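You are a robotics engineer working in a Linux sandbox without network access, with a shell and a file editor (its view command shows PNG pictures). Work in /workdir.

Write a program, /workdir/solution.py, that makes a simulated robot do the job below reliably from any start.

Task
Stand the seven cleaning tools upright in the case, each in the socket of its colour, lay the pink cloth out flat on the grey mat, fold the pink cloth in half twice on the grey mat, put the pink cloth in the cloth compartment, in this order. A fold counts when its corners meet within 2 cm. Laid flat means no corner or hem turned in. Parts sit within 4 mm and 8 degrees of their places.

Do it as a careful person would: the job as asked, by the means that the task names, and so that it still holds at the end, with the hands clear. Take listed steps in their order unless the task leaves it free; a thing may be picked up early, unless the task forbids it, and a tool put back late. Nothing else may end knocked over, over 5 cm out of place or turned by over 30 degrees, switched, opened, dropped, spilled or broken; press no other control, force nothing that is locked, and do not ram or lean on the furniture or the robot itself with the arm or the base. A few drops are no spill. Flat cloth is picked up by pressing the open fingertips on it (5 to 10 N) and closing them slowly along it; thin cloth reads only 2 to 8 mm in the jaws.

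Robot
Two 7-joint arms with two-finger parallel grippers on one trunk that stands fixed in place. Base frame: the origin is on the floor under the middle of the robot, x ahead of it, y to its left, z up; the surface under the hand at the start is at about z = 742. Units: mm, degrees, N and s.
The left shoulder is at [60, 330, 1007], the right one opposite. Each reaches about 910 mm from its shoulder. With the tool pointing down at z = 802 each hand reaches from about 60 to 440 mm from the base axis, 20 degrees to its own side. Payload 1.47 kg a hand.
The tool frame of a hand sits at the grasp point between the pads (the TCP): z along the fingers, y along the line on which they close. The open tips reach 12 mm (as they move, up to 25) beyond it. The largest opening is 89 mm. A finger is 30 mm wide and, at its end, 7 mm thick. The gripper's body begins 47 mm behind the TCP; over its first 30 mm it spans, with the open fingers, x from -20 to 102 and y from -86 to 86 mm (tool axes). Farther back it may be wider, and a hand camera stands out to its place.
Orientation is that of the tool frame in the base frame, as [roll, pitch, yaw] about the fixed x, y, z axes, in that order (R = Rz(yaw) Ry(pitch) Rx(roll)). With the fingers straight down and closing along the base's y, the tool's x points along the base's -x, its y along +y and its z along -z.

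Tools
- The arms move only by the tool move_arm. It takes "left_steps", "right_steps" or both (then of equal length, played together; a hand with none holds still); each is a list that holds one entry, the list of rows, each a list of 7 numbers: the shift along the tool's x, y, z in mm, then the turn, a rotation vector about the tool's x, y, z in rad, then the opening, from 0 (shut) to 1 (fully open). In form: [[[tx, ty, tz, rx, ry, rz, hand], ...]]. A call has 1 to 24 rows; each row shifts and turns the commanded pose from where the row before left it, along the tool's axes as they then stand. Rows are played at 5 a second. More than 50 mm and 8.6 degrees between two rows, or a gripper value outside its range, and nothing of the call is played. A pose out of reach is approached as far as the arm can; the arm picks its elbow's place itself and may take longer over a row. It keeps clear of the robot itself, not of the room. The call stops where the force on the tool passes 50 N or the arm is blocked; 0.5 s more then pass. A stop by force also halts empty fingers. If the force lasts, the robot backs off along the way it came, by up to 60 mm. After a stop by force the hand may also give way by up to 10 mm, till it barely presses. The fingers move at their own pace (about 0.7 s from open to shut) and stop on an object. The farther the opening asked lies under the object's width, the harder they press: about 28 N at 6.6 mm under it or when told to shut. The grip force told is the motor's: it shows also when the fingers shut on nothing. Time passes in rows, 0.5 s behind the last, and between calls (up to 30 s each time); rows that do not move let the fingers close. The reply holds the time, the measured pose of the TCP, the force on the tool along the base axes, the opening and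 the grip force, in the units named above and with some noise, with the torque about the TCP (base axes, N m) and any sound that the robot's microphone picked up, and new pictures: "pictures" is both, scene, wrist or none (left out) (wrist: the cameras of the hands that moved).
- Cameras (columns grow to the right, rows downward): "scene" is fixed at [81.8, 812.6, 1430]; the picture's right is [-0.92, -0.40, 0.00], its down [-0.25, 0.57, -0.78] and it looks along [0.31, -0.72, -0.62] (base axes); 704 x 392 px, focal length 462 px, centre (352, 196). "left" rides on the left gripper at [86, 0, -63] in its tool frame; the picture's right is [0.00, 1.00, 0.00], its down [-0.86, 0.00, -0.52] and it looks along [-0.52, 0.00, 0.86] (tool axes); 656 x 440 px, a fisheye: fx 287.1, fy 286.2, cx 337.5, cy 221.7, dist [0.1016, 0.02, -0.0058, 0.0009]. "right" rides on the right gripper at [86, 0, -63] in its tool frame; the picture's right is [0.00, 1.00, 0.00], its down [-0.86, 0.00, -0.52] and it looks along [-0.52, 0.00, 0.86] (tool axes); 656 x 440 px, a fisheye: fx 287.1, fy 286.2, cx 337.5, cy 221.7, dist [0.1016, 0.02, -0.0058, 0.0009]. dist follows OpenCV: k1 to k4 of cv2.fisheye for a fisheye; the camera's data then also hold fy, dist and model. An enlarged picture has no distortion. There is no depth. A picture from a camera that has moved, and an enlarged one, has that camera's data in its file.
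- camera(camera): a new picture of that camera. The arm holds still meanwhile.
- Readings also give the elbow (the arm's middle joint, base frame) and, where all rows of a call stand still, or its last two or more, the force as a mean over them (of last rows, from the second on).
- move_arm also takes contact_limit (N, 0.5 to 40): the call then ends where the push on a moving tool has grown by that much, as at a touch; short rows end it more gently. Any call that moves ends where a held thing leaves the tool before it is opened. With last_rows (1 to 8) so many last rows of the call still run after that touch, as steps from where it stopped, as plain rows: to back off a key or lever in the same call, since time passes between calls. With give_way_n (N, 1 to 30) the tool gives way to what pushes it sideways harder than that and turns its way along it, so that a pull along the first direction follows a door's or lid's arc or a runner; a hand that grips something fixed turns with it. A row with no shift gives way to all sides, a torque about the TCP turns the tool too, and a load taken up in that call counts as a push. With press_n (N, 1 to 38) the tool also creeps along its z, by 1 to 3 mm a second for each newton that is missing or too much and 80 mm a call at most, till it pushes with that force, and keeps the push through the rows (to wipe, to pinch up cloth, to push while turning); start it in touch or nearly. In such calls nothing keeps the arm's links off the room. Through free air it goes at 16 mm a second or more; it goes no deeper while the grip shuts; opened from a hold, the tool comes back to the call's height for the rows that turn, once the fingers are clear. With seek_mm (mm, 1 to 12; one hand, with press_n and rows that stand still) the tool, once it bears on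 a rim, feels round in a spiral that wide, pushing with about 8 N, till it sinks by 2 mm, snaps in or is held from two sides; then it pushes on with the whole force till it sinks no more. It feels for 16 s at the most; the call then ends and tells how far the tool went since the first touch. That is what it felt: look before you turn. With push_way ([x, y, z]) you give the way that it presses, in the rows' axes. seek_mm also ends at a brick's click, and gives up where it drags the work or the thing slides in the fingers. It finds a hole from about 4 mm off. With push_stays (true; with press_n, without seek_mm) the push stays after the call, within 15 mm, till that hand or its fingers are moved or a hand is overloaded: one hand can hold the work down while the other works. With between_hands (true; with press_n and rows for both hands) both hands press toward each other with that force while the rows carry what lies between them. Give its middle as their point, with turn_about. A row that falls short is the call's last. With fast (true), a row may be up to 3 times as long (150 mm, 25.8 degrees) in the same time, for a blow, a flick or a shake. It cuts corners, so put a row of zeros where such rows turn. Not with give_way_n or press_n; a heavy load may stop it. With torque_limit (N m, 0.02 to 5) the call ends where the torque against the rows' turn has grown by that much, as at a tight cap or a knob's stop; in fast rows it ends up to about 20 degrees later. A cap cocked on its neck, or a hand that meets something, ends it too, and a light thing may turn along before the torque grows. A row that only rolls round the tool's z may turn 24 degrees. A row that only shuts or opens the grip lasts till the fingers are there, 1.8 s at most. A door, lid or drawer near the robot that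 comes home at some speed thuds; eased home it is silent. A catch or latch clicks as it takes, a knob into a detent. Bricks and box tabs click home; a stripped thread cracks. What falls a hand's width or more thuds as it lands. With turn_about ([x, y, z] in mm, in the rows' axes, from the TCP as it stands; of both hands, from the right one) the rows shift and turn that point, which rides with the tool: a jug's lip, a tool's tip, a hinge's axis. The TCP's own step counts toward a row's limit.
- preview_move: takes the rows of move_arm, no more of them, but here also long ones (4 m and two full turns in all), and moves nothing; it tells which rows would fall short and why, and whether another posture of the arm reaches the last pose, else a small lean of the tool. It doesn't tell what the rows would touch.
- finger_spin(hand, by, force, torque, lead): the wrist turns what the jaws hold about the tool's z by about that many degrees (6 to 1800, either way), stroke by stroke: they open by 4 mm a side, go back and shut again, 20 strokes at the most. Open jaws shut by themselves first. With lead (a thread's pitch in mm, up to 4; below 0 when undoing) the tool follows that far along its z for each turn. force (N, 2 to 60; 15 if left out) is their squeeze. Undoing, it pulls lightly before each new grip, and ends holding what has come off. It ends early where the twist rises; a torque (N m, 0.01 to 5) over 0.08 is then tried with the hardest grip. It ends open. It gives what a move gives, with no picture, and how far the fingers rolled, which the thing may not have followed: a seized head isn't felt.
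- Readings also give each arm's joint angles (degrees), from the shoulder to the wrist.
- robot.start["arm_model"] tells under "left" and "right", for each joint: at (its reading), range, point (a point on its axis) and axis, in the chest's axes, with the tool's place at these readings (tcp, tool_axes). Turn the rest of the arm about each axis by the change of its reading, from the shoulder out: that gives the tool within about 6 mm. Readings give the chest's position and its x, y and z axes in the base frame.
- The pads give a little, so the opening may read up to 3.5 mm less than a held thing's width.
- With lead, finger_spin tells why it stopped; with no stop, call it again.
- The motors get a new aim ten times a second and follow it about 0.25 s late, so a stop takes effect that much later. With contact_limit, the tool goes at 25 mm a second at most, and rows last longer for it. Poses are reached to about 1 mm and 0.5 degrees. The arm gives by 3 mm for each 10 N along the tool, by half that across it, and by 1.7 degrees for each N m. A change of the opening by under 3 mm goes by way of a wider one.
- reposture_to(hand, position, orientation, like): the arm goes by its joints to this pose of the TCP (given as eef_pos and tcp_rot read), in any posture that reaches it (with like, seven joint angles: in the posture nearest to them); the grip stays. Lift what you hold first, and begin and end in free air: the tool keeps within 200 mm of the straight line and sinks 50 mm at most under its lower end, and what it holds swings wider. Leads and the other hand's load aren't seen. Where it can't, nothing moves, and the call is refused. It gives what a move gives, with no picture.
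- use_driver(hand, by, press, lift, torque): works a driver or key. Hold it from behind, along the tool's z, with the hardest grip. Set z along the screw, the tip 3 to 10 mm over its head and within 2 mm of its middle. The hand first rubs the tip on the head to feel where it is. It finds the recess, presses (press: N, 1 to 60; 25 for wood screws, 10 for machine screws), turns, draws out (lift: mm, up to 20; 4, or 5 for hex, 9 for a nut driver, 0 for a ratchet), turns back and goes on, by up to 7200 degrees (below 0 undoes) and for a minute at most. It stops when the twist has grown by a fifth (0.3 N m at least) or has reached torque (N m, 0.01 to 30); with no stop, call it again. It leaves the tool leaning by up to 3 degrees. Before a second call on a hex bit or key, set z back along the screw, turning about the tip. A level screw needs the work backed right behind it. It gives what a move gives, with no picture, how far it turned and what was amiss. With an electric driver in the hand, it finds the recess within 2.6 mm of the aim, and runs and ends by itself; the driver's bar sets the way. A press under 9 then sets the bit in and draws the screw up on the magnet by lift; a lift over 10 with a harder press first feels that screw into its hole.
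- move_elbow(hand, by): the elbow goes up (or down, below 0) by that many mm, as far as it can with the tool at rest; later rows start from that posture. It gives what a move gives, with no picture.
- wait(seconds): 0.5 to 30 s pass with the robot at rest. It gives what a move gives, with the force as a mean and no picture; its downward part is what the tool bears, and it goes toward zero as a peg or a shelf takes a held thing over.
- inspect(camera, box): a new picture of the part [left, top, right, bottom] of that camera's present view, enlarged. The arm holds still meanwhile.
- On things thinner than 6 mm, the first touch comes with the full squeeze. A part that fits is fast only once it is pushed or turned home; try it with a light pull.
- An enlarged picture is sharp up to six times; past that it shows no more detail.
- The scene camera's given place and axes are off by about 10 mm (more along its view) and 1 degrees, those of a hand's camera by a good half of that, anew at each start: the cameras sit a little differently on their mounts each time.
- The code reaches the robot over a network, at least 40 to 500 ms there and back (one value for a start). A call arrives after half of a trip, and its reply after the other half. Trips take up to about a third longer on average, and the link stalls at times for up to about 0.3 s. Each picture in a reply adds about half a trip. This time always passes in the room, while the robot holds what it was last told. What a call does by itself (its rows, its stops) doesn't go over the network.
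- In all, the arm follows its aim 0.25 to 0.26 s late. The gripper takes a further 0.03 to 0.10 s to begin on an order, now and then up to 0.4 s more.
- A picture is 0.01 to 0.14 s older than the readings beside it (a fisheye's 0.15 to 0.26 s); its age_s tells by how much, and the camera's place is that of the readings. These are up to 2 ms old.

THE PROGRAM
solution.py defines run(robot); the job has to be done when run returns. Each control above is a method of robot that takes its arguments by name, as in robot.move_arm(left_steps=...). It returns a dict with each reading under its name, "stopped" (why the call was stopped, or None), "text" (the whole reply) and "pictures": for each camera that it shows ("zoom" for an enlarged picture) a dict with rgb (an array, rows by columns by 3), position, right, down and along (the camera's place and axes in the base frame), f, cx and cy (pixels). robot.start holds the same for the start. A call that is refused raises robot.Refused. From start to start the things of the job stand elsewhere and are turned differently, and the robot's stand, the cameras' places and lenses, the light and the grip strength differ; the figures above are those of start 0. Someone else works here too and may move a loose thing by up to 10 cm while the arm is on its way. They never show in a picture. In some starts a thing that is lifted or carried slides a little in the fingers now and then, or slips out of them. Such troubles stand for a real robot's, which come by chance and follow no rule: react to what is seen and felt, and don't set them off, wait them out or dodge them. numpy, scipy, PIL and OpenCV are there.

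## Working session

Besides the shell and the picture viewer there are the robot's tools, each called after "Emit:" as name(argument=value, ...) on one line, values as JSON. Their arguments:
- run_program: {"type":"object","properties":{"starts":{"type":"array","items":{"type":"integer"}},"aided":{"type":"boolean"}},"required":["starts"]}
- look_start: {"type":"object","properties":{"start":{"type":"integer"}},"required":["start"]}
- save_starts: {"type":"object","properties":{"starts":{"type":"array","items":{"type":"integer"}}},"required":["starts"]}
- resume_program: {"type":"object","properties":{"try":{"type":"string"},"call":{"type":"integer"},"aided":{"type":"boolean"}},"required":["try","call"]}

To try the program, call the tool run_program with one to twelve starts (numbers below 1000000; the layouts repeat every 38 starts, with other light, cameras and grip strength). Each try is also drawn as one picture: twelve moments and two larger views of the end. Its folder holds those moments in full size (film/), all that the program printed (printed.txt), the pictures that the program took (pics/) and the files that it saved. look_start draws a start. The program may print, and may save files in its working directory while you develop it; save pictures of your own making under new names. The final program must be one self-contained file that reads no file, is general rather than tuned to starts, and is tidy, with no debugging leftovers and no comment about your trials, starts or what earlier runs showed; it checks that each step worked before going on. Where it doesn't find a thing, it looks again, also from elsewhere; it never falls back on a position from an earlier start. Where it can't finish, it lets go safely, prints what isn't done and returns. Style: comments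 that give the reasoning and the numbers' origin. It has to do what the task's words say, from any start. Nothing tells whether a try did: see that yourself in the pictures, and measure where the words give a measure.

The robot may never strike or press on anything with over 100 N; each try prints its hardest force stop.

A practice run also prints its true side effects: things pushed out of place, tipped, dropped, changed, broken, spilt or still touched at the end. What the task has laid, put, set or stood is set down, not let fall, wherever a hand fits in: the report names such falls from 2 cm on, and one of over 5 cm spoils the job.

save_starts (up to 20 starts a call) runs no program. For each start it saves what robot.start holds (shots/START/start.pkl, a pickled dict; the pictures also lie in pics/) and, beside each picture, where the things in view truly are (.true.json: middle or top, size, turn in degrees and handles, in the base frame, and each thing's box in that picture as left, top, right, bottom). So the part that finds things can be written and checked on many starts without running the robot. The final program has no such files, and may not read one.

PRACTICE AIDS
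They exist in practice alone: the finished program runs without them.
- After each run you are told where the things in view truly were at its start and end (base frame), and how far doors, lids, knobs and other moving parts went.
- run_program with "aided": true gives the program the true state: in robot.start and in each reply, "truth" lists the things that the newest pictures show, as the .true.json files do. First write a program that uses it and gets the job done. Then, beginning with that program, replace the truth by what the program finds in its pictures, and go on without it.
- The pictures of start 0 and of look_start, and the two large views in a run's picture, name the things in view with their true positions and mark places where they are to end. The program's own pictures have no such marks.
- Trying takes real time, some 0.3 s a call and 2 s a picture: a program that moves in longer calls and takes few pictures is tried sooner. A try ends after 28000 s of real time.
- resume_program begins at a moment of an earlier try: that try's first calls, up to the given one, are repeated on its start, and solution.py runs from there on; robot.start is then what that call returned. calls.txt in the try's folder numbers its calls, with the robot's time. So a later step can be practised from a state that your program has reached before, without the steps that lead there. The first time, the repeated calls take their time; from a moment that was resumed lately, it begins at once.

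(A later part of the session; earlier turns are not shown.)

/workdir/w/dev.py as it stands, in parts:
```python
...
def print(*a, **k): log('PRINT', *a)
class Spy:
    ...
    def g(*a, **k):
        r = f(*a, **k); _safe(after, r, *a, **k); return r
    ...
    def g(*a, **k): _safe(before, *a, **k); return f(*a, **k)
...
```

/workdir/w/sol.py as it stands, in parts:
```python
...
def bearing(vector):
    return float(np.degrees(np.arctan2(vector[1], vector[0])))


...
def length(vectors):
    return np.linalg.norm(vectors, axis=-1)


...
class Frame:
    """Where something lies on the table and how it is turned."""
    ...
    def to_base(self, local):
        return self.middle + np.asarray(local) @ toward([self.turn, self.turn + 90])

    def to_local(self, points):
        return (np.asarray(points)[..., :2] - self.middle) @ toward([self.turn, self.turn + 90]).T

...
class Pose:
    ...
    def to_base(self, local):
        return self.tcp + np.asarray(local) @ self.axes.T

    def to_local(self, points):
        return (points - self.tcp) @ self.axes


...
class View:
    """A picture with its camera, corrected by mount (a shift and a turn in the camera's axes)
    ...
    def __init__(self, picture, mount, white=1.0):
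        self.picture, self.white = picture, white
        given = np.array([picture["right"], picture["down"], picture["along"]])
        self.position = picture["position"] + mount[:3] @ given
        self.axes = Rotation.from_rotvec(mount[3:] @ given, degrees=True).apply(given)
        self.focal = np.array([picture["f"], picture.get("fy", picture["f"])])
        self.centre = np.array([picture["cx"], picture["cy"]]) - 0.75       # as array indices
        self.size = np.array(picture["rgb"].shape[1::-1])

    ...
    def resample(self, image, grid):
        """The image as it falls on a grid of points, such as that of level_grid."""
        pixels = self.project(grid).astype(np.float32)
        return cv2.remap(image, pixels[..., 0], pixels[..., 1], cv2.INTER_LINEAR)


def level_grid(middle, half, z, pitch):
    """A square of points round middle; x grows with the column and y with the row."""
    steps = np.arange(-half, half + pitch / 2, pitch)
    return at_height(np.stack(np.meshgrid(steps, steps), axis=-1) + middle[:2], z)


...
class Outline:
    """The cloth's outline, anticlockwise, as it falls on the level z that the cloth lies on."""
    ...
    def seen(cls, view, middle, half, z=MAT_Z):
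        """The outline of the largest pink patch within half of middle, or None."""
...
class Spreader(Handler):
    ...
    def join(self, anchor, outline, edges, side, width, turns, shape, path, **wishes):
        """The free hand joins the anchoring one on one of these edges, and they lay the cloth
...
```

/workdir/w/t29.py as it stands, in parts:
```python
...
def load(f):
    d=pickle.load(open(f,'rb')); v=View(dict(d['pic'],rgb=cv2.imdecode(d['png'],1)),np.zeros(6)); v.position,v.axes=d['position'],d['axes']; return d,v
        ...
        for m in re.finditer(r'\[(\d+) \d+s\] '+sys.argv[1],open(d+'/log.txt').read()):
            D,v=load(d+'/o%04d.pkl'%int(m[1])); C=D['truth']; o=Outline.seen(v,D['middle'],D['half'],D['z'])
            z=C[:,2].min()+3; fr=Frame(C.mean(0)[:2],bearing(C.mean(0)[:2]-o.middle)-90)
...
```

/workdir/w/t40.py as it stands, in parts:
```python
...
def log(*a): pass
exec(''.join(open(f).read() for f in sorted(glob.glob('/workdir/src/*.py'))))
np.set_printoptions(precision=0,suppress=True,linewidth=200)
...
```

```bash
cd /workdir; grep -v '  \. ' runs/102_*/log.txt | cut -c1-210; python3 w/mont.py 5 380 runs/102_*/[ns]0*.png
```

```text
[10 615s] outline area 0.23 open 0.24 top 771.0 truth [[351, -92, 753], [349, -92, 743], [351, -92, 745], [353, -93, 748]]
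[11 615s] ST start 10 [[0, -1, 1], [2, 0, 3], [4, 1, 6], [2, 0, 11]] 25.0
[16 624s] TIPS 0 2.55 true 10
[20 629s]   case True 5 [567.  184.3] 16.29
[20 629s] stow [1] [567.  184.3] -50.41 61.29 45.0 1 [np.float64(0.0)] [np.float64(9.0), np.float64(3.0000000000000013), np.float64(0.0), np.float64(0.0), np.float64(0.0), np.float64(0.0)]
[30 642s] PATTED max 9 [[-160, 62, 10], [-161, 63, 1], [-159, 63, 3], [-158, 62, 6]] top 29.0
[36 656s] pinched l 4.6 corner [-14.9  -1.6   0.2]
[40 658s] TEST [[-14, -1, -1], [-12, -1, -16], [-15, 1, -18], [-13, -2, -32]]
[40 658s] left? 0.0
[44 663s] hang max 31 [[81, 3, 322], [77, 1, 291], [77, 0, 308], [81, 2, 306]] top 322.0
[57 689s] outline area 0.19 open 0.21 top 783.0 truth [[571, 119, 758], [640, 128, 747], [590, 106, 753], [573, 121, 752]]
[57 689s] stowed? [128.4 128.  121.8 105.9] [3.3 4.5 7.6 1.2] -11.36
[57 689s] outline area 0.21 open 0.21 top 783.0 truth [[571, 119, 758], [640, 128, 747], [590, 106, 753], [573, 121, 752]]
[58 689s] ST stowed 70 [[43, -46, 1], [0, -13, 7], [5, 9, 6], [2, 10, 12]] 37.0
[58 689s] ST [135.7 135.1 128.8 112.3] [3.7 4.8 7.9 1.4]
[59 689s] unsquared max 70 [[2, 10, 16], [43, -46, 5], [0, -13, 11], [5, 9, 10]] top 41.0
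[63 693s] TIPS 0 25.45 true 70
[63 693s] square [-6.8 16.8]
[73 705s] squared max 69 [[-7, -7, 17], [38, -59, 5], [-6, -16, 16], [-6, -9, 8]] top 40.0
[74 705s] ST squared 69 [[38, -59, 1], [-6, -16, 12], [-6, -9, 4], [-7, -7, 13]] 36.0
[78 710s] TIPS 0 11.67 true 69
[82 714s] TIPS 55 2.48 true 69
[86 719s] TIPS -55 12.15 true 69
[86 719s] ST True
[92 725s] outline area 0.22 open 0.22 top 782.0 truth [[582, 103, 759], [649, 118, 747], [590, 100, 758], [584, 103, 750]]
[102 750s] pinched r 7.7 corner [-35.6  27.5   7.7]
[105 758s] STAGE high [9, 19, 26] top 478.0 r[ 46 191  62  52] [[500, -179, 438], [530, -191, 276], [491, -167, 416], [498, -166, 423]]
[113 779s] outline area 0.05 open 0.12 top 910.0 truth [[622, -326, 874], [626, -250, 743], [616, -340, 845], [611, -335, 853]]
[113 779s] Traceback (most recent call last):
  File "solution.py", line 2683, in run
    f.open_strip=stop; f.fetch()
                       ~~~~~~~^^
  File "solution.py", line 2147, in fetch
    return self.open_up(outline)
           ~~~~~~~~~~~~^^^^^^^^^
  File "solution.py", line 2022, in open_up
    outline, edges = self.far_edges(self.rig.other(first), strip)
                     ~~~~~~~~~~~~~~^^^^^^^^^^^^^^^^^^^^^^^^^^^^^^
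  File "solution.py", line 1911, in far_edges
    raise Setback("the cloth hangs bunched up")
<run_path>.Setback: the cloth hangs bunched up
```

View /workdir/w/a.png

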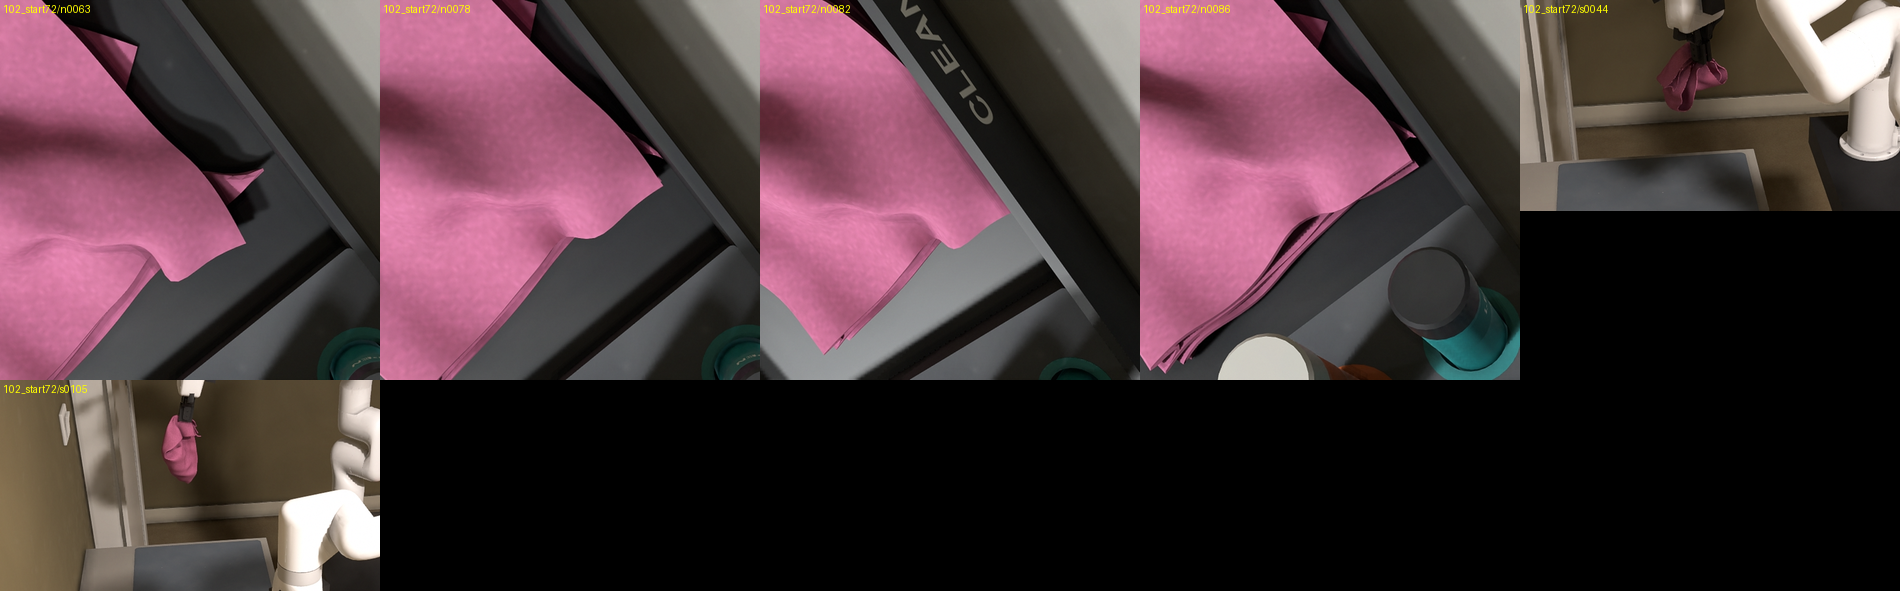

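```bash
cd /workdir; cat > w/t42.py <<'E'
import sys,glob,pickle,re,os
def log(*a): pass
exec(''.join(open(f).read() for f in sorted(glob.glob('/workdir/src/*.py'))))
np.set_printoptions(precision=0,suppress=True,linewidth=200)
mx=lambda P:length(P[:,None]-P).max()
rows=[]
for L in sorted(glob.glob('/workdir/runs/0[89]*/log.txt')+glob.glob('/workdir/runs/1*/log.txt')):
    for n in re.findall(r'^\[(\d+) \S+ stowed\?',open(L).read(),re.M):
        f=L[:-7]+'o%04d.pkl'%int(n)
        if not os.path.exists(f): continue
        d=pickle.load(open(f,'rb')); v=View(dict(d['pic'],rgb=cv2.imdecode(d['png'],1)),np.zeros(6)); v.position,v.axes=d['position'],d['axes']
        o=Outline.seen(v,d['middle'],160,752); C=d['truth']
        k=np.argmin(length(o.quad-np.median(C,0)[:2])); Q=np.roll(o.quad,-k,0); S=length(np.roll(Q,-1,0)-Q)
        out=[];inn=[]
        for a,b in zip(Q,np.roll(Q,-1,0)):
            al,iw=Frame((a+b)/2,bearing(b-a)).to_local(o.points).T; m=(abs(al)<length(b-a)/2-14)&(iw<50); out.append(-iw[m].min()); inn.append(iw[m].max())
        fr=Frame(Q.mean(0),bearing(Q.mean(0)-Q[0])-45); g=level_grid(np.zeros(2),92,752,1.0); g[...,:2]=fr.to_base(g[...,:2])
        im=np.ascontiguousarray(np.clip(v.resample(v.rgb,g),0,255).astype('u1')[...,::-1]); nm=L[14:-8].replace('start',''); cv2.putText(im,'%s %d'%(nm,mx(C)),(40,95),0,.45,(255,255,255),1)
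        rows.append((mx(C),nm,S,np.add(out,inn),o.share,im))
rows.sort(key=lambda r:r[0])
for r in rows: print('%3d'%r[0],r[1].ljust(8),r[2],r[3],'%.3f'%r[4])
I=[r[5] for r in rows]; I+=[0*I[0]]*(-len(I)%10); cv2.imwrite('/workdir/w/a.png',np.vstack([np.hstack(I[i:i+10]) for i in range(0,len(I),10)]))
E
python3 w/t42.py
```

```text
  8 097_180  [136. 143. 137. 138.] [1. 4. 1. 3.] 0.253
  9 100_306  [139. 126. 140. 124.] [1. 2. 1. 2.] 0.231
 10 094_157  [137. 131. 140. 127.] [2. 2. 2. 5.] 0.236
 11 100_314  [137. 130. 140. 121.] [2. 1. 2. 2.] 0.229
 11 094_153  [141. 131. 126. 122.] [ 2.  2.  2. 12.] 0.222
 11 094_160  [139. 128. 138. 126.] [1. 1. 2. 1.] 0.233
 12 097_154  [137. 131. 134. 122.] [ 3.  2.  1. 11.] 0.224
 12 081_51   [135. 127. 144. 128.] [3. 4. 2. 2.] 0.234
 12 099_273  [136. 129. 143. 131.] [2. 3. 2. 3.] 0.241
 12 085_7    [137. 128. 141. 125.] [3. 1. 1. 2.] 0.233
 13 099_276  [142. 146. 138. 138.] [3. 2. 4. 9.] 0.260
 13 098_261  [138. 142. 143. 136.] [1. 3. 2. 5.] 0.258
 13 099_281  [136. 129. 139. 123.] [2. 2. 2. 5.] 0.228
 13 081_38   [138. 146. 141. 130.] [2. 2. 3. 2.] 0.254
 13 100_311  [118. 147. 145. 134.] [3. 5. 3. 2.] 0.242
 14 087_68   [147. 123. 124. 115.] [ 3.  5.  4. 11.] 0.210
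 14 087_67   [136. 144. 142. 132.] [3. 1. 3. 3.] 0.254
 14 094_155  [135. 126. 140. 127.] [3. 1. 2. 3.] 0.230
 14 097_170  [139. 127. 142. 125.] [2. 1. 3. 2.] 0.233
 14 098_263  [138. 144. 138. 138.] [2. 3. 4. 4.] 0.255
 14 097_184  [137. 128. 141. 124.] [1. 1. 1. 3.] 0.231
 15 097_156  [133. 131. 143. 122.] [4. 1. 2. 1.] 0.230
 16 097_175  [136. 134. 144. 122.] [2. 4. 2. 4.] 0.234
 16 081_73   [133. 130. 149. 131.] [ 4.  1. 13.  4.] 0.242
 16 098_245  [127. 133. 138. 126.] [ 6.  6. 26. 21.] 0.223
 17 081_55   [138. 146. 142. 131.] [4. 4. 6. 4.] 0.254
 17 099_270  [137. 129. 139. 124.] [3. 1. 1. 2.] 0.231
 17 087_91   [133. 127. 146. 127.] [3. 2. 7. 4.] 0.233
 17 097_158  [134. 128. 143. 129.] [4. 2. 1. 4.] 0.234
 18 087_69   [142. 147. 136. 133.] [3. 2. 6. 7.] 0.256
 18 098_238  [140. 153. 142. 136.] [3. 9. 2. 4.] 0.267
 18 081_42   [139. 130. 128. 123.] [2. 1. 3. 8.] 0.223
 18 097_172  [147. 141. 141. 134.] [3. 1. 2. 5.] 0.260
 18 080_7    [132. 130. 159. 125.] [6. 1. 3. 7.] 0.241
 18 087_94   [139. 132. 125. 110.] [3. 2. 5. 7.] 0.208
 19 081_46   [139. 127. 144. 130.] [ 4.  1. 16. 17.] 0.238
 20 100_315  [144. 143. 127. 113.] [4. 6. 6. 4.] 0.227
 21 098_255  [145. 144. 137. 134.] [ 2.  3. 20. 18.] 0.249
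 21 087_66   [133. 127. 142. 123.] [5. 2. 3. 4.] 0.227
 21 087_88   [143. 147. 134. 134.] [3. 1. 7. 9.] 0.251
 21 098_255  [143. 146. 139. 130.] [ 2.  2. 18. 18.] 0.250
 22 087_88   [143. 145. 130. 136.] [2. 2. 8. 8.] 0.248
 22 098_250  [126. 136. 152. 132.] [ 3.  2. 11.  4.] 0.242
 23 087_45   [145. 137. 139. 128.] [2. 3. 5. 9.] 0.246
 27 096_72   [126. 127. 136. 135.] [ 7.  3.  2. 17.] 0.224
 28 099_268  [138. 142. 145. 121.] [5. 4. 3. 5.] 0.245
 30 100_307  [155. 162. 158.  64.] [11. 59. 56.  8.] 0.205
 30 098_242  [149. 125. 145. 132.] [13. 16.  4.  3.] 0.245
 31 094_171  [139. 126. 147. 127.] [ 3.  2. 12. 11.] 0.236
 31 100_311  [138. 130. 145. 114.] [1. 3. 2. 3.] 0.227
 31 100_307  [157. 151. 143.  79.] [ 5. 58. 55. 64.] 0.197
 31 100_309  [141. 150. 129. 130.] [12.  4.  5. 19.] 0.242
 31 100_309  [142. 145. 126. 132.] [11.  3.  7. 19.] 0.239
 36 087_72   [133. 128. 141. 118.] [4. 4. 2. 3.] 0.224
 38 094_152  [153. 120. 138. 140.] [8. 3. 3. 4.] 0.247
 44 098_249  [144. 148. 147. 124.] [8. 2. 4. 5.] 0.258
 47 084_7    [145. 131. 136. 122.] [12.  4.  2. 11.] 0.232
 53 100_313  [125. 125. 146. 128.] [6. 2. 9. 1.] 0.225
 53 081_60   [146. 131. 131. 117.] [17.  2.  3. 38.] 0.220
 54 097_161  [140. 147. 143. 173.] [51.  7.  2. 31.] 0.285
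 64 094_188  [162. 125. 147. 148.] [20. 22. 16. 50.] 0.268
 69 094_165  [156. 120. 129. 161.] [37. 41. 59. 62.] 0.239
 70 102_72   [136. 135. 129. 112.] [10.  4.  8. 12.] 0.214
 71 083_7    [170. 141. 143. 121.] [31. 15. 10. 54.] 0.260
 71 083_7    [164. 140. 145. 120.] [31.  4. 10. 54.] 0.258
 76 081_44   [161. 135. 137. 102.] [25. 12.  5.  6.] 0.225
 76 081_44   [160. 135. 137. 103.] [26. 12.  5.  6.] 0.226
 76 081_44   [161. 135. 137. 103.] [25. 11.  5.  6.] 0.226
 76 081_44   [161. 135. 137. 102.] [25. 12.  4.  6.] 0.226
100 094_163  [170. 160. 144. 115.] [46. 53.  3.  3.] 0.276
100 094_163  [171. 160. 144. 115.] [47. 54.  3.  3.] 0.277
100 094_163  [171. 160. 144. 115.] [46. 54.  3.  3.] 0.277
100 094_163  [172. 167. 146. 112.] [52. 60.  3.  5.] 0.281
116 094_178  [167.  83. 140. 203.] [67. 28. 25. 55.] 0.252
116 094_178  [165. 149. 102. 153.] [40. 23. 32. 32.] 0.249
116 094_178  [164. 171. 118. 112.] [52. 28. 46. 23.] 0.247
116 094_178  [164. 170. 119. 109.] [53. 27. 43. 22.] 0.247
160 094_183  [151.  68. 163. 176.] [58.  5. 15. 57.] 0.224
160 094_183  [ 71. 145. 165. 175.] [52. 59. 54. 54.] 0.224
160 094_183  [ 86. 135. 164. 174.] [54. 59. 14. 53.] 0.224
160 094_183  [147.  67. 165. 177.] [59.  4. 55. 58.] 0.224
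```

View /workdir/w/a.png

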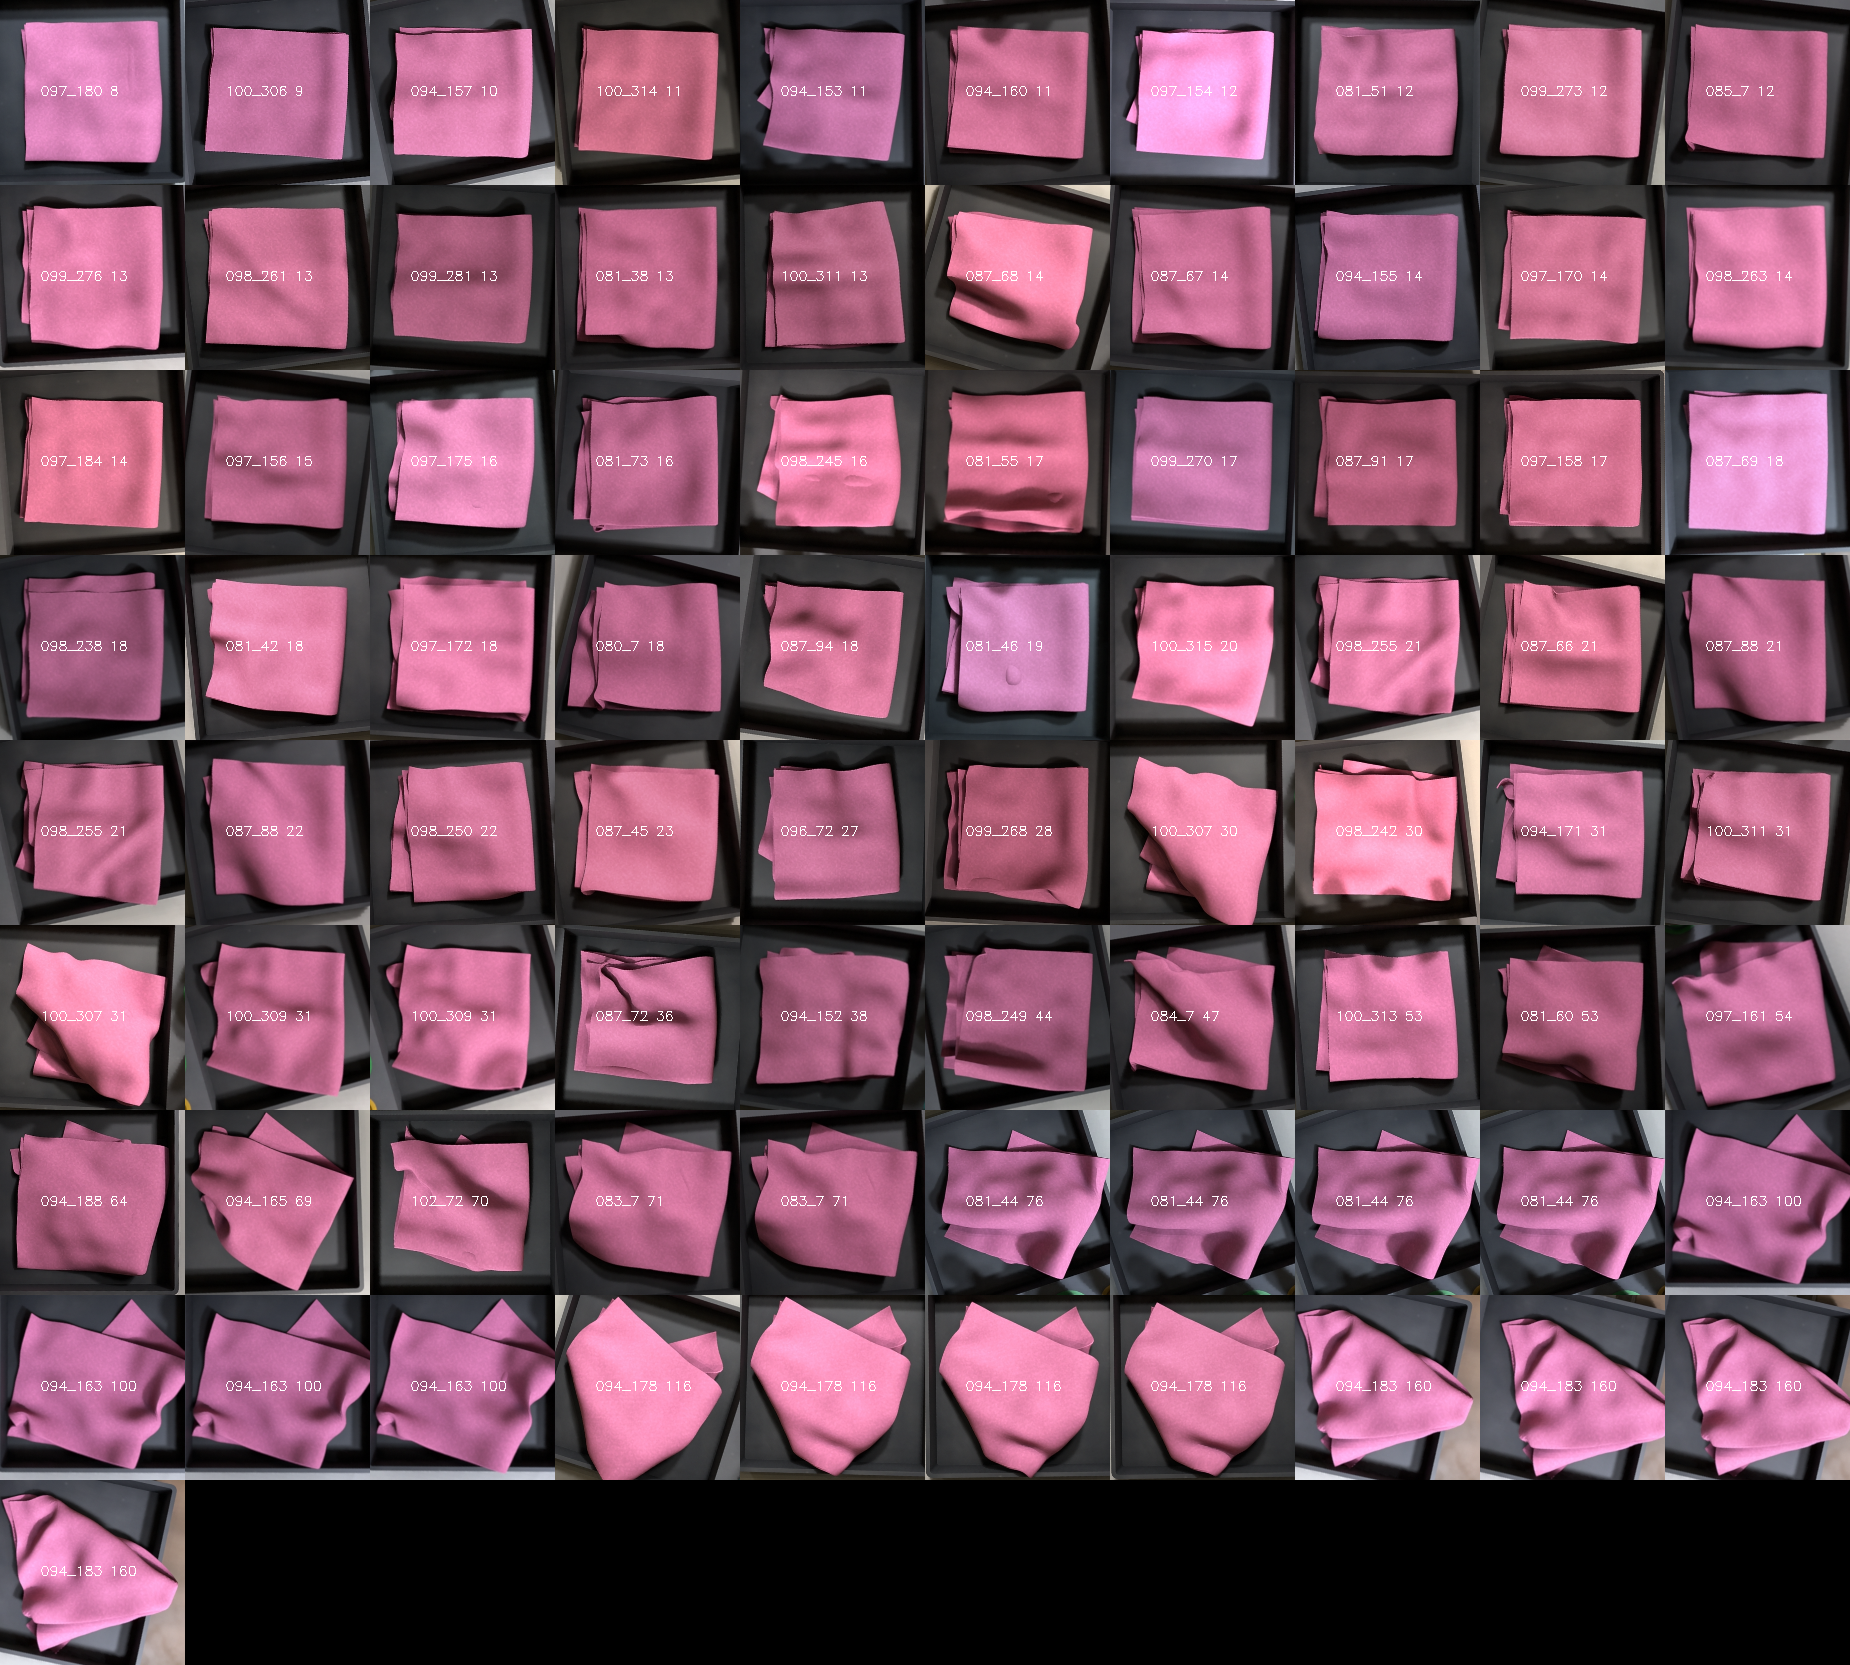

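```bash
cd /workdir && cat src/65_fold.py
```

```text
# ------------------------------------------------------------------------------------------
# Folding the cloth and putting it away
# ------------------------------------------------------------------------------------------
# Laying the doubled cloth down, as (distance from the end, height, lean). It hangs 140 mm deep,
# and at the end the fingers lean over, so that the fold comes to lie instead of standing up.
FOLD_PATH = ((205, 140, 0), (185, 112, 0), (130, 72, 15), (65, 38, 35), (0, 16, 50))
# The same for the packet, which first has to clear the tools. It is stiff and juts out from the
# fingers, so these lean back to let it hang: its tip is then 72 mm behind and 149 mm under them.
PACKET_PATH = ((152, 290, -45), (152, 178, -45), (136, 133, -40), (85, 74, -30), (28, 29, -15), (0, 10, -4))
# Turning one end over onto the other, as (share of the way, height, lean toward that other end).
# The arch is lower than a half circle, so that the lying half is not pulled at.
FLIP_PATH = ((0, 0, 65), (0.07, 40, 35), (0.25, 70, 5), (0.5, 82, -20), (0.75, 70, -40), (0.93, 40, -55), (1, 18, -55))
OVERHANG, BITE = 22.0, 19.0     # of the end beyond the table (more would droop), and of the fingers on it
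OFF_HEMS = 52.0                 # the end is held a little nearer to its loose corners than to its fold
SCOOP_POSTURE = (-10, 28, -30, 130, 60, 100, -78)       # elbow up, fingers pointing in from the right
# The least and the greatest (short, long) sides after each fold. A round fold takes up 12 mm.
FOLDED_SIDES = {1: ((112, 250), (150, 295)), 2: ((106, 120), (144, 149))}
# Ways to take the packet's corner, as (opening, distance from its lowest tip). A small bite
# disturbs the layers least; a larger one is surer to get them all.
GATHERS = ((66, 9.5), (70, 13), (76, 16), (84, 20))
FOLD_PLAY = 19.0                # the task allows 20 mm between the corners, and the views err by one
REFOLD_TIME = 4500.0            # s; time for some eight rounds of spreading and folding
PACKET_REACH = 92.0             # half the packet's diagonal


class Folder(Spreader):
    """Lifted at the middles of two opposite sides, the cloth hangs in two halves and is laid down
    folded once. Fingers that pinch from above take only the top layer, so for the second fold
    one end is laid over the table's edge, where a finger gets under both."""

    def __init__(self, site):
        super().__init__(site)
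        self.trails = []        # for each fold made so far, the bearing from it to the free edges
        self.gathers = []       # the ways of taking the packet that are yet to be tried
        self.flawed = False     # whether a packet had to be put up with whose corners don't meet
        # A plain pleat reads 2 to 5 mm. A thicker one is rolled up from one side, which would
        # leave that half some 15 mm short.
        self.thickest_pleat = 6.0

    @property
    def brink(self):
        """The y of the table's right edge."""
        return self.site.mat.middle[1] + TABLE_FROM_MAT[0, 1]

    def is_folded(self, outline, times):
        """Corners that are 20 mm apart would make a side 10 mm longer or leave as much missing.
        Halves that lie askew show best along the first fold's free hems, which lie flattest."""
        least, most = FOLDED_SIDES[times]
        if len(self.trails) == times: log('folded?', times, outline.sides, outline.missing)
        sides = np.sort(outline.sides).reshape(2, 2).T
        return (len(self.trails) >= times and np.all((least < sides) & (sides < most)) and outline.missing.max() < 11 + 2 * times
                and outline.sides[outline.side_before(self.trails[0] + 180)] < CLOTH_SIZE + 9)

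    def loose_corner(self, outline):
        """The frame at the packet's four free tips, its x pointing along the diagonal."""
        corner = max(outline.quad, key=lambda point: point @ toward(self.trails).sum(axis=0))
        return Frame(corner, bearing(outline.quad.mean(axis=0) - corner))

    def tip_views(self, corner, ground):
        """The tips of the packet's layers, the top one last, and the line of sight to them: first
        from above, then from each side that nothing stands in the way of."""
        site, hand = self.site, self.rig.left
        grid = at_height(corner.to_base(level_grid(np.array([20, 0]), 50, 0, TIP_PITCH)[..., :2]), ground + 6)
        tip, *_ = hems = at_height(corner.to_base([(0, 0), (30, 30), (30, -30)]), ground + 6)
        self.rig.rest(self.rig.right)
        for angle, side in ((0, 0), (36, 55), (36, -55)):
            slant, aside = angle * toward(corner.turn + side - hand.heading(tip))
            pose = hand.view_pose(tip, 300, slant, aside=aside)
            sights = np.linspace(hems, pose.to_base(hand.camera_at), 60).reshape(-1, 3)
            if angle and (site.clearance(sights) < 2 or site.clearance(pose.to_base(hand_points(hand, OPEN))) < 30):
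                continue
            site.travel(hand, pose, OPEN)
            self.rig.settle()
            view = hand.look_closely(grid[::100, ::100])
            log('TIPS', side, pdist(np.cross(corner_tips(view, grid), unit(view.position - tip))).max(initial=0), tiplog(view, hand, corner, ground))
            yield corner_tips(view, grid), unit(view.position - tip)

    def corners_meet(self, corner, ground):
        """Each view shows only what lies across its line of sight, so all of them have to agree."""
        return all(len(tips) > 1 and pdist(np.cross(tips, sight)).max() <= FOLD_PLAY for tips, sight in self.tip_views(corner, ground))

    def square_up(self, outline, corner, ground):
        """Where the folds have rolled, the layers lie fanned out like cards. Drawing the top one
        back over the others undoes that. Tells whether there was such a fan."""
        tips = next(self.tip_views(corner, ground))[0][:, :2]
        fan = max(tips[-1] - tips, key=length)
        if not 12 < length(fan) < 35 or fan @ toward(corner.turn) < 5:
            return False
        log('square', fan)
        frame, way = Frame(tips[-1] + 35 * toward(corner.turn), bearing(fan)), length(fan) - 3
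        hold = self.fingertips(frame, ground + 5, ((0, 0), (-way, 0)))
        self.press(self.hover(hold, outline, 0), DRAW)
        self.draw(hold.poses, frame, way, 0)
        return True

    def will_do(self, outline, ground):
        """Whether to keep this packet. As long as there is time, its corners have to meet."""
        corner = self.loose_corner(outline)
        self.known_corners = [corner.middle]
        # A layer that has come open sticks out and spoils the square.
        if outline.sides.max() < 158 and outline.missing.max() < 19:
            with suppress(NoRoom):
                if self.corners_meet(corner, ground) or self.square_up(outline, corner, ground) and self.corners_meet(corner, ground):
                    return True
        self.flawed = self.rig.elapsed > REFOLD_TIME
        return self.flawed

    def flip_poses(self, start, end):
        """The right hand's ideal poses for turning the cloth over, with its tips going from start to end."""
        turn = bearing(end - start)
        return [{self.rig.right: Pose.putting(TIP, at_height(start + share * (end - start), MAT_Z + height), turn - 90, lean * toward(turn))}
                for share, height, lean in FLIP_PATH]

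    def fold_once(self, outline):
        """It is laid down wholly on the mat, and then once more with its end over the brink."""
        mat, plans = self.site.mat, []
        k = outline.side_before(90)
        holds = list(self.pair_holds((outline.mid_side(k), outline.mid_side(k + 2)), ANY_TILT))
        for (cost, hold), x in itertools.product(sorted(holds, key=lambda option: option[0])[:6], mat.middle[0] + np.arange(-100, 101, 20)):
            turn = 180 * round(hold.frame.turn / 180)
            goal = Frame(np.array([x, self.brink - OVERHANG + HALF]) - 48 * toward(turn), turn)
            start = np.array([x, self.brink]) + (HALF / 2 - OFF_HEMS) * toward(turn)
            with suppress(Setback):
                ideals = hold.ideal(goal, *FOLD_PATH[-1]), *self.flip_poses(start, start + (0, CLOTH_SIZE - 2 * BITE))[::3]
                plans.append((cost + sum(map(shortfall, ideals)) / 15 + abs(x - mat.middle[0]) / 200, hold, goal))
        try:
            hold, goal = self.choose(plans, FOLD_PATH, "fold the cloth")
        except NoRoom:      # there is more of it nearer to the robot and further from the case
            return self.pull(outline, 90 * np.argmax(mat.to_local(outline.middle)))
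        log('fold', goal.middle - mat.middle, goal.turn, hold.leaning, [int(length(p.lean)) for p in hold.poses.values()], shortfall(hold.ideal(goal, *FOLD_PATH[-1])))
        self.pinch(self.hover(hold, outline, FOLD_GAP))
        if max(hand.gap for hand in hold.poses) > self.thickest_pleat:
            self.thickest_pleat += 2        # a crease may make it come out the same way each time
            self.rig.move(together(hold.poses, 8, stride=10))
            return self.leave_sheet(hold, goal)
        for place, over in ((Frame(goal.middle + (0, OVERHANG + 28), goal.turn), 0), (goal, 80)):
            self.hoist(hold, place, *FOLD_PATH[0][:2], over=over)
            self.lay(hold, place, FOLD_PATH)
            self.rig.settle()
            hold = hold.moved(place)
        self.release(hold.poses)
        self.trails, self.known_corners = [goal.turn], goal.to_base([(HALF - 25, -HALF), (HALF - 25, HALF)])

    def scoop(self, hand, pose):
        """Takes the lower finger down outside the overhanging end, in under it and up to this
        pose. Then the upper finger closes on it."""
        inward = at_height(unit(pose.lean), 0)

        def station(back, height, gap):
            lower = np.array([0, -np.sign(pose.axes[2, 1]) * gap / 2, finger_reach(gap)])
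            return Pose.putting(lower, pose.to_base(TIP) - back * inward + height * UP, pose.yaw, pose.lean)

        ready = station(BITE + 15, 60, 62)
        self.site.travel(hand, ready, 62)
        if hand.wound_up:
            self.rig.move(hand.to(ready + 70 * UP))
            self.rig.untwist(hand, ready + 60 * UP, SCOOP_POSTURE)
            self.rig.move(hand.to(ready, stride=25))
        self.rig.move(*(hand.to(station(*place, 62), stride=12) for place in ((BITE + 15, -30), (5, -30), (2, -8), (0, 0))),
                      hand.to(station(0, 0, 0), 0, rows=6), hand.to(rows=2))
        self.check_hold([hand])

    def fold_again(self, outline):
        rig, k = self.rig, outline.side_before(90)
        ends = np.roll(outline.quad, -k, axis=0).reshape(2, 2, 2)
        corners = np.array([max(end, key=lambda point: point @ toward(self.trails[0])) for end in ends])
        end = corners[1] + OFF_HEMS * unit(ends[1].mean(axis=0) - corners[1])
        along = unit(ends[1].mean(axis=0) - ends[0].mean(axis=0))
        span = (end[1] - self.brink + OVERHANG - BITE) / along[1]
        log('flip', end, along, span)
        ideals = self.flip_poses(end - span * along, end - (CLOTH_SIZE + 6 - span) * along)
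        self.scoop(rig.right, ideals[0][rig.right])
        rig.move(*(together(within_reach(ideal), stride=12) for ideal in ideals[1:]))
        self.check_hold([rig.right])
        self.release([rig.right])
        self.trails[1:], self.known_corners, self.gathers = [bearing(along)], corners[1:], list(GATHERS)

    def pat(self, hold, frame, ground=MAT_Z):
        """Where the cloth was held its upper layers stay arched, till they are pressed down."""
        poses = hold.at(frame, 20, ground - MAT_Z)
        self.rig.move(together(poses, 50, gap=0, rows=4))
        self.press(poses, DRAW)
        self.rig.move(together(poses, 40, stride=10))

    def plan_stow(self, frame, gap, bite):
        """The hold on the packet's corner, and its goal on a diagonal of the compartment."""
        case, turn, plans = self.site.case, frame.turn, []
        # Tilted fingertips would leave room for the lowest layer to pass beneath them.
        options = [(-tilt / 3, Pose.putting(TIP, at_height(frame.middle, MAT_Z + corner_drop(tilt)), yaw, tilt * toward(turn)))
                   for tilt in (0, -10, -20, -30) for yaw in (turn, turn + 180)]
        pinches = [(cost - hand.side / 2, poses) for hand in self.rig.hands for cost, poses in self.pinches({hand: options}, gap)]
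        for (cost, poses), diagonal in itertools.product(pinches, (45, -45, 135, -135)):
            hold, trail = Hold(frame, poses), case.turn + diagonal
            goal = Frame(case.to_base(COMPARTMENT_AT) - (PACKET_REACH - bite) * toward(trail), trail)
            with suppress(Setback):
                strain = sum(shortfall(hold.ideal(goal, *station)) for station in PACKET_PATH)
                plans.append((cost + abs(diagonal) / 180 + strain / 40, hold, goal))
        return self.choose(plans, PACKET_PATH, "put the cloth away")

    def corner_patch(self, outline, turn):
        """Places at which the scene camera shows the packet's corner, if it sees all of it."""
        seen = Outline.seen(self.rig.look_from_afar(outline.grown(80)), outline.middle, 150)
        if seen is None or seen.share < 0.9 * outline.share:
            return None
        tip = Frame(min(seen.points, key=lambda point: point @ toward(turn)), turn)
        return at_height(tip.to_base(level_grid(np.array([26, 0]), 10, 0, 2)[..., :2]), MAT_Z)

    def stow(self, outline):
        """The fingers stand on the mat either side of the packet's loose corner, so they gather
        up all four layers just where these have to stay together. Hanging from there, it is laid
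        down along a diagonal of the compartment."""
        rig = self.rig
        gap, bite = self.gathers.pop(0) if self.gathers else GATHERS[-1]
        corner = self.loose_corner(outline)
        inward, aside = corner.to_local(next(self.tip_views(corner, MAT_Z))[0]).T
        # The lowest tip is mostly the outermost. Where the top one hides it, it lies some 4 mm within.
        lowest = inward.min() + 4 * (inward[-1] - inward.min() < 2)
        frame = Frame(corner.to_base((lowest + bite, (aside.min() + aside.max()) / 2)), corner.turn)
        patch = self.corner_patch(outline, frame.turn)
        self.site.check_case(rig.left)
        if patch is None:       # the arm may have been in the way
            patch = self.corner_patch(outline, frame.turn)
        hold, goal = self.plan_stow(frame, gap, bite)
        log('stow', [h.side for h in hold.poses], self.site.case.middle, hold.frame.turn, goal.turn, goal.turn - self.site.case.turn, hold.leaning, [length(p.lean) for p in hold.poses.values()], [shortfall(hold.ideal(goal, *station)) for station in PACKET_PATH])
        self.hover(hold, outline, gap)
        if (gap, bite) == GATHERS[0]:       # once it is gathered, a pat would topple its tips
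            self.pat(hold, frame)
        rig.move(together(hold.poses, HOVER, gap=gap, rows=4))
        self.pinch(hold.at(frame, height=finger_reach(gap) - TIP[2]))
        lift = [together(hold.at(frame, 0.6 * back, *rest), stride=20) for back, *rest in PACKET_PATH[::-1]]
        # With only the corner peeled back, a layer that was missed shows, and no harm is done yet.
        rig.move(lift[2])
        rig.settle()
        if patch is not None and self.gathers:
            view = rig.look_from_afar(patch)
            log('left?', np.mean(view.sample(pinkness(view), patch) > 0))
            if np.mean(view.sample(pinkness(view), patch) > 0) > 0.15:
                rig.move(lift[1], lift[0])
                self.release(hold.poses)
                raise Setback("a corner of the cloth stayed on the mat")
        rig.move(*lift[3:])
        self.trails = [trail + goal.turn - frame.turn for trail in self.trails]
        self.lay(hold, goal, PACKET_PATH)
        self.release(hold.poses)
        self.pat(hold, goal, CASE_FLOOR)

    def tuck_in(self):
        """The packet's outline if it is in its compartment, after pushing in what rests on the wall."""
        rig, case, hand = self.rig, self.site.case, self.rig.left
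        compartment = Frame(case.to_base(COMPARTMENT_AT), case.turn)
        for pushes_left in (3, 2, 1, 0):
            rig.rest(rig.right)
            rig.move(hand.to(hand.view_pose(at_height(compartment.middle, CASE_FLOOR), 330, above=18), OPEN))
            rig.settle()
            view = hand.look_closely(level_grid(compartment.middle, 130, CASE_TOP, 130))
            outline = Outline.seen(view, compartment.middle, 160, CASE_TOP)
            if outline is None:
                return None
            local = compartment.to_local(outline.points)
            index, axis = peak(np.abs(local))
            excess = abs(local[index, axis]) - COMPARTMENT_SIZE / 2
            log('stowed?', outline.sides, outline.missing, excess)
            if not (pushes_left and 2 < excess < 40):
                break
            frame = Frame(outline.points[index], case.turn + 90 * axis + 180 * (local[index, axis] > 0))
            path = (-20, 40), (-20, 0), (excess + 12, 0)
            with suppress(NoRoom):
                hold = self.fingertips(frame, CASE_TOP + 2.5, path)
                for pusher, pose in hold.at(frame, *path[0]).items():
                    rig.rest(rig.other(pusher))
                    self.site.travel(pusher, pose, 0)
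                self.stroke(hold, path)
        return Outline.seen(view, compartment.middle, 160, CASE_FLOOR + 6) if excess < 10 else None

    def step(self):
        """Looks at the cloth and does what comes next. Tells whether the job was finished already.
        A fold that has come out badly is spread out again."""
        if any(map(self.holding, self.rig.hands)):
            self.let_go()
        try:
            outline = self.look()
            # A corner that has been gathered before stands up, but was found good by then.
            if self.is_folded(outline, 2) and (len(self.gathers) < len(GATHERS) or self.will_do(outline, MAT_Z)):
                self.stow(outline)
            elif self.is_folded(outline, 1):
                self.fold_again(outline)
            elif not self.is_flat(outline):
                self.trails = []
                self.spread(outline)
            elif not self.smooth_corners(outline):
                self.fold_once(outline)
        except Astray:
            outline = len(self.trails) == 2 and self.tuck_in()
            if outline and self.will_do(outline, CASE_FLOOR):
                log('STOWED', True, cspread())
                return True
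            log('STOWED', False, cspread())
            self.trails = []
            self.fetch()
        return False
```

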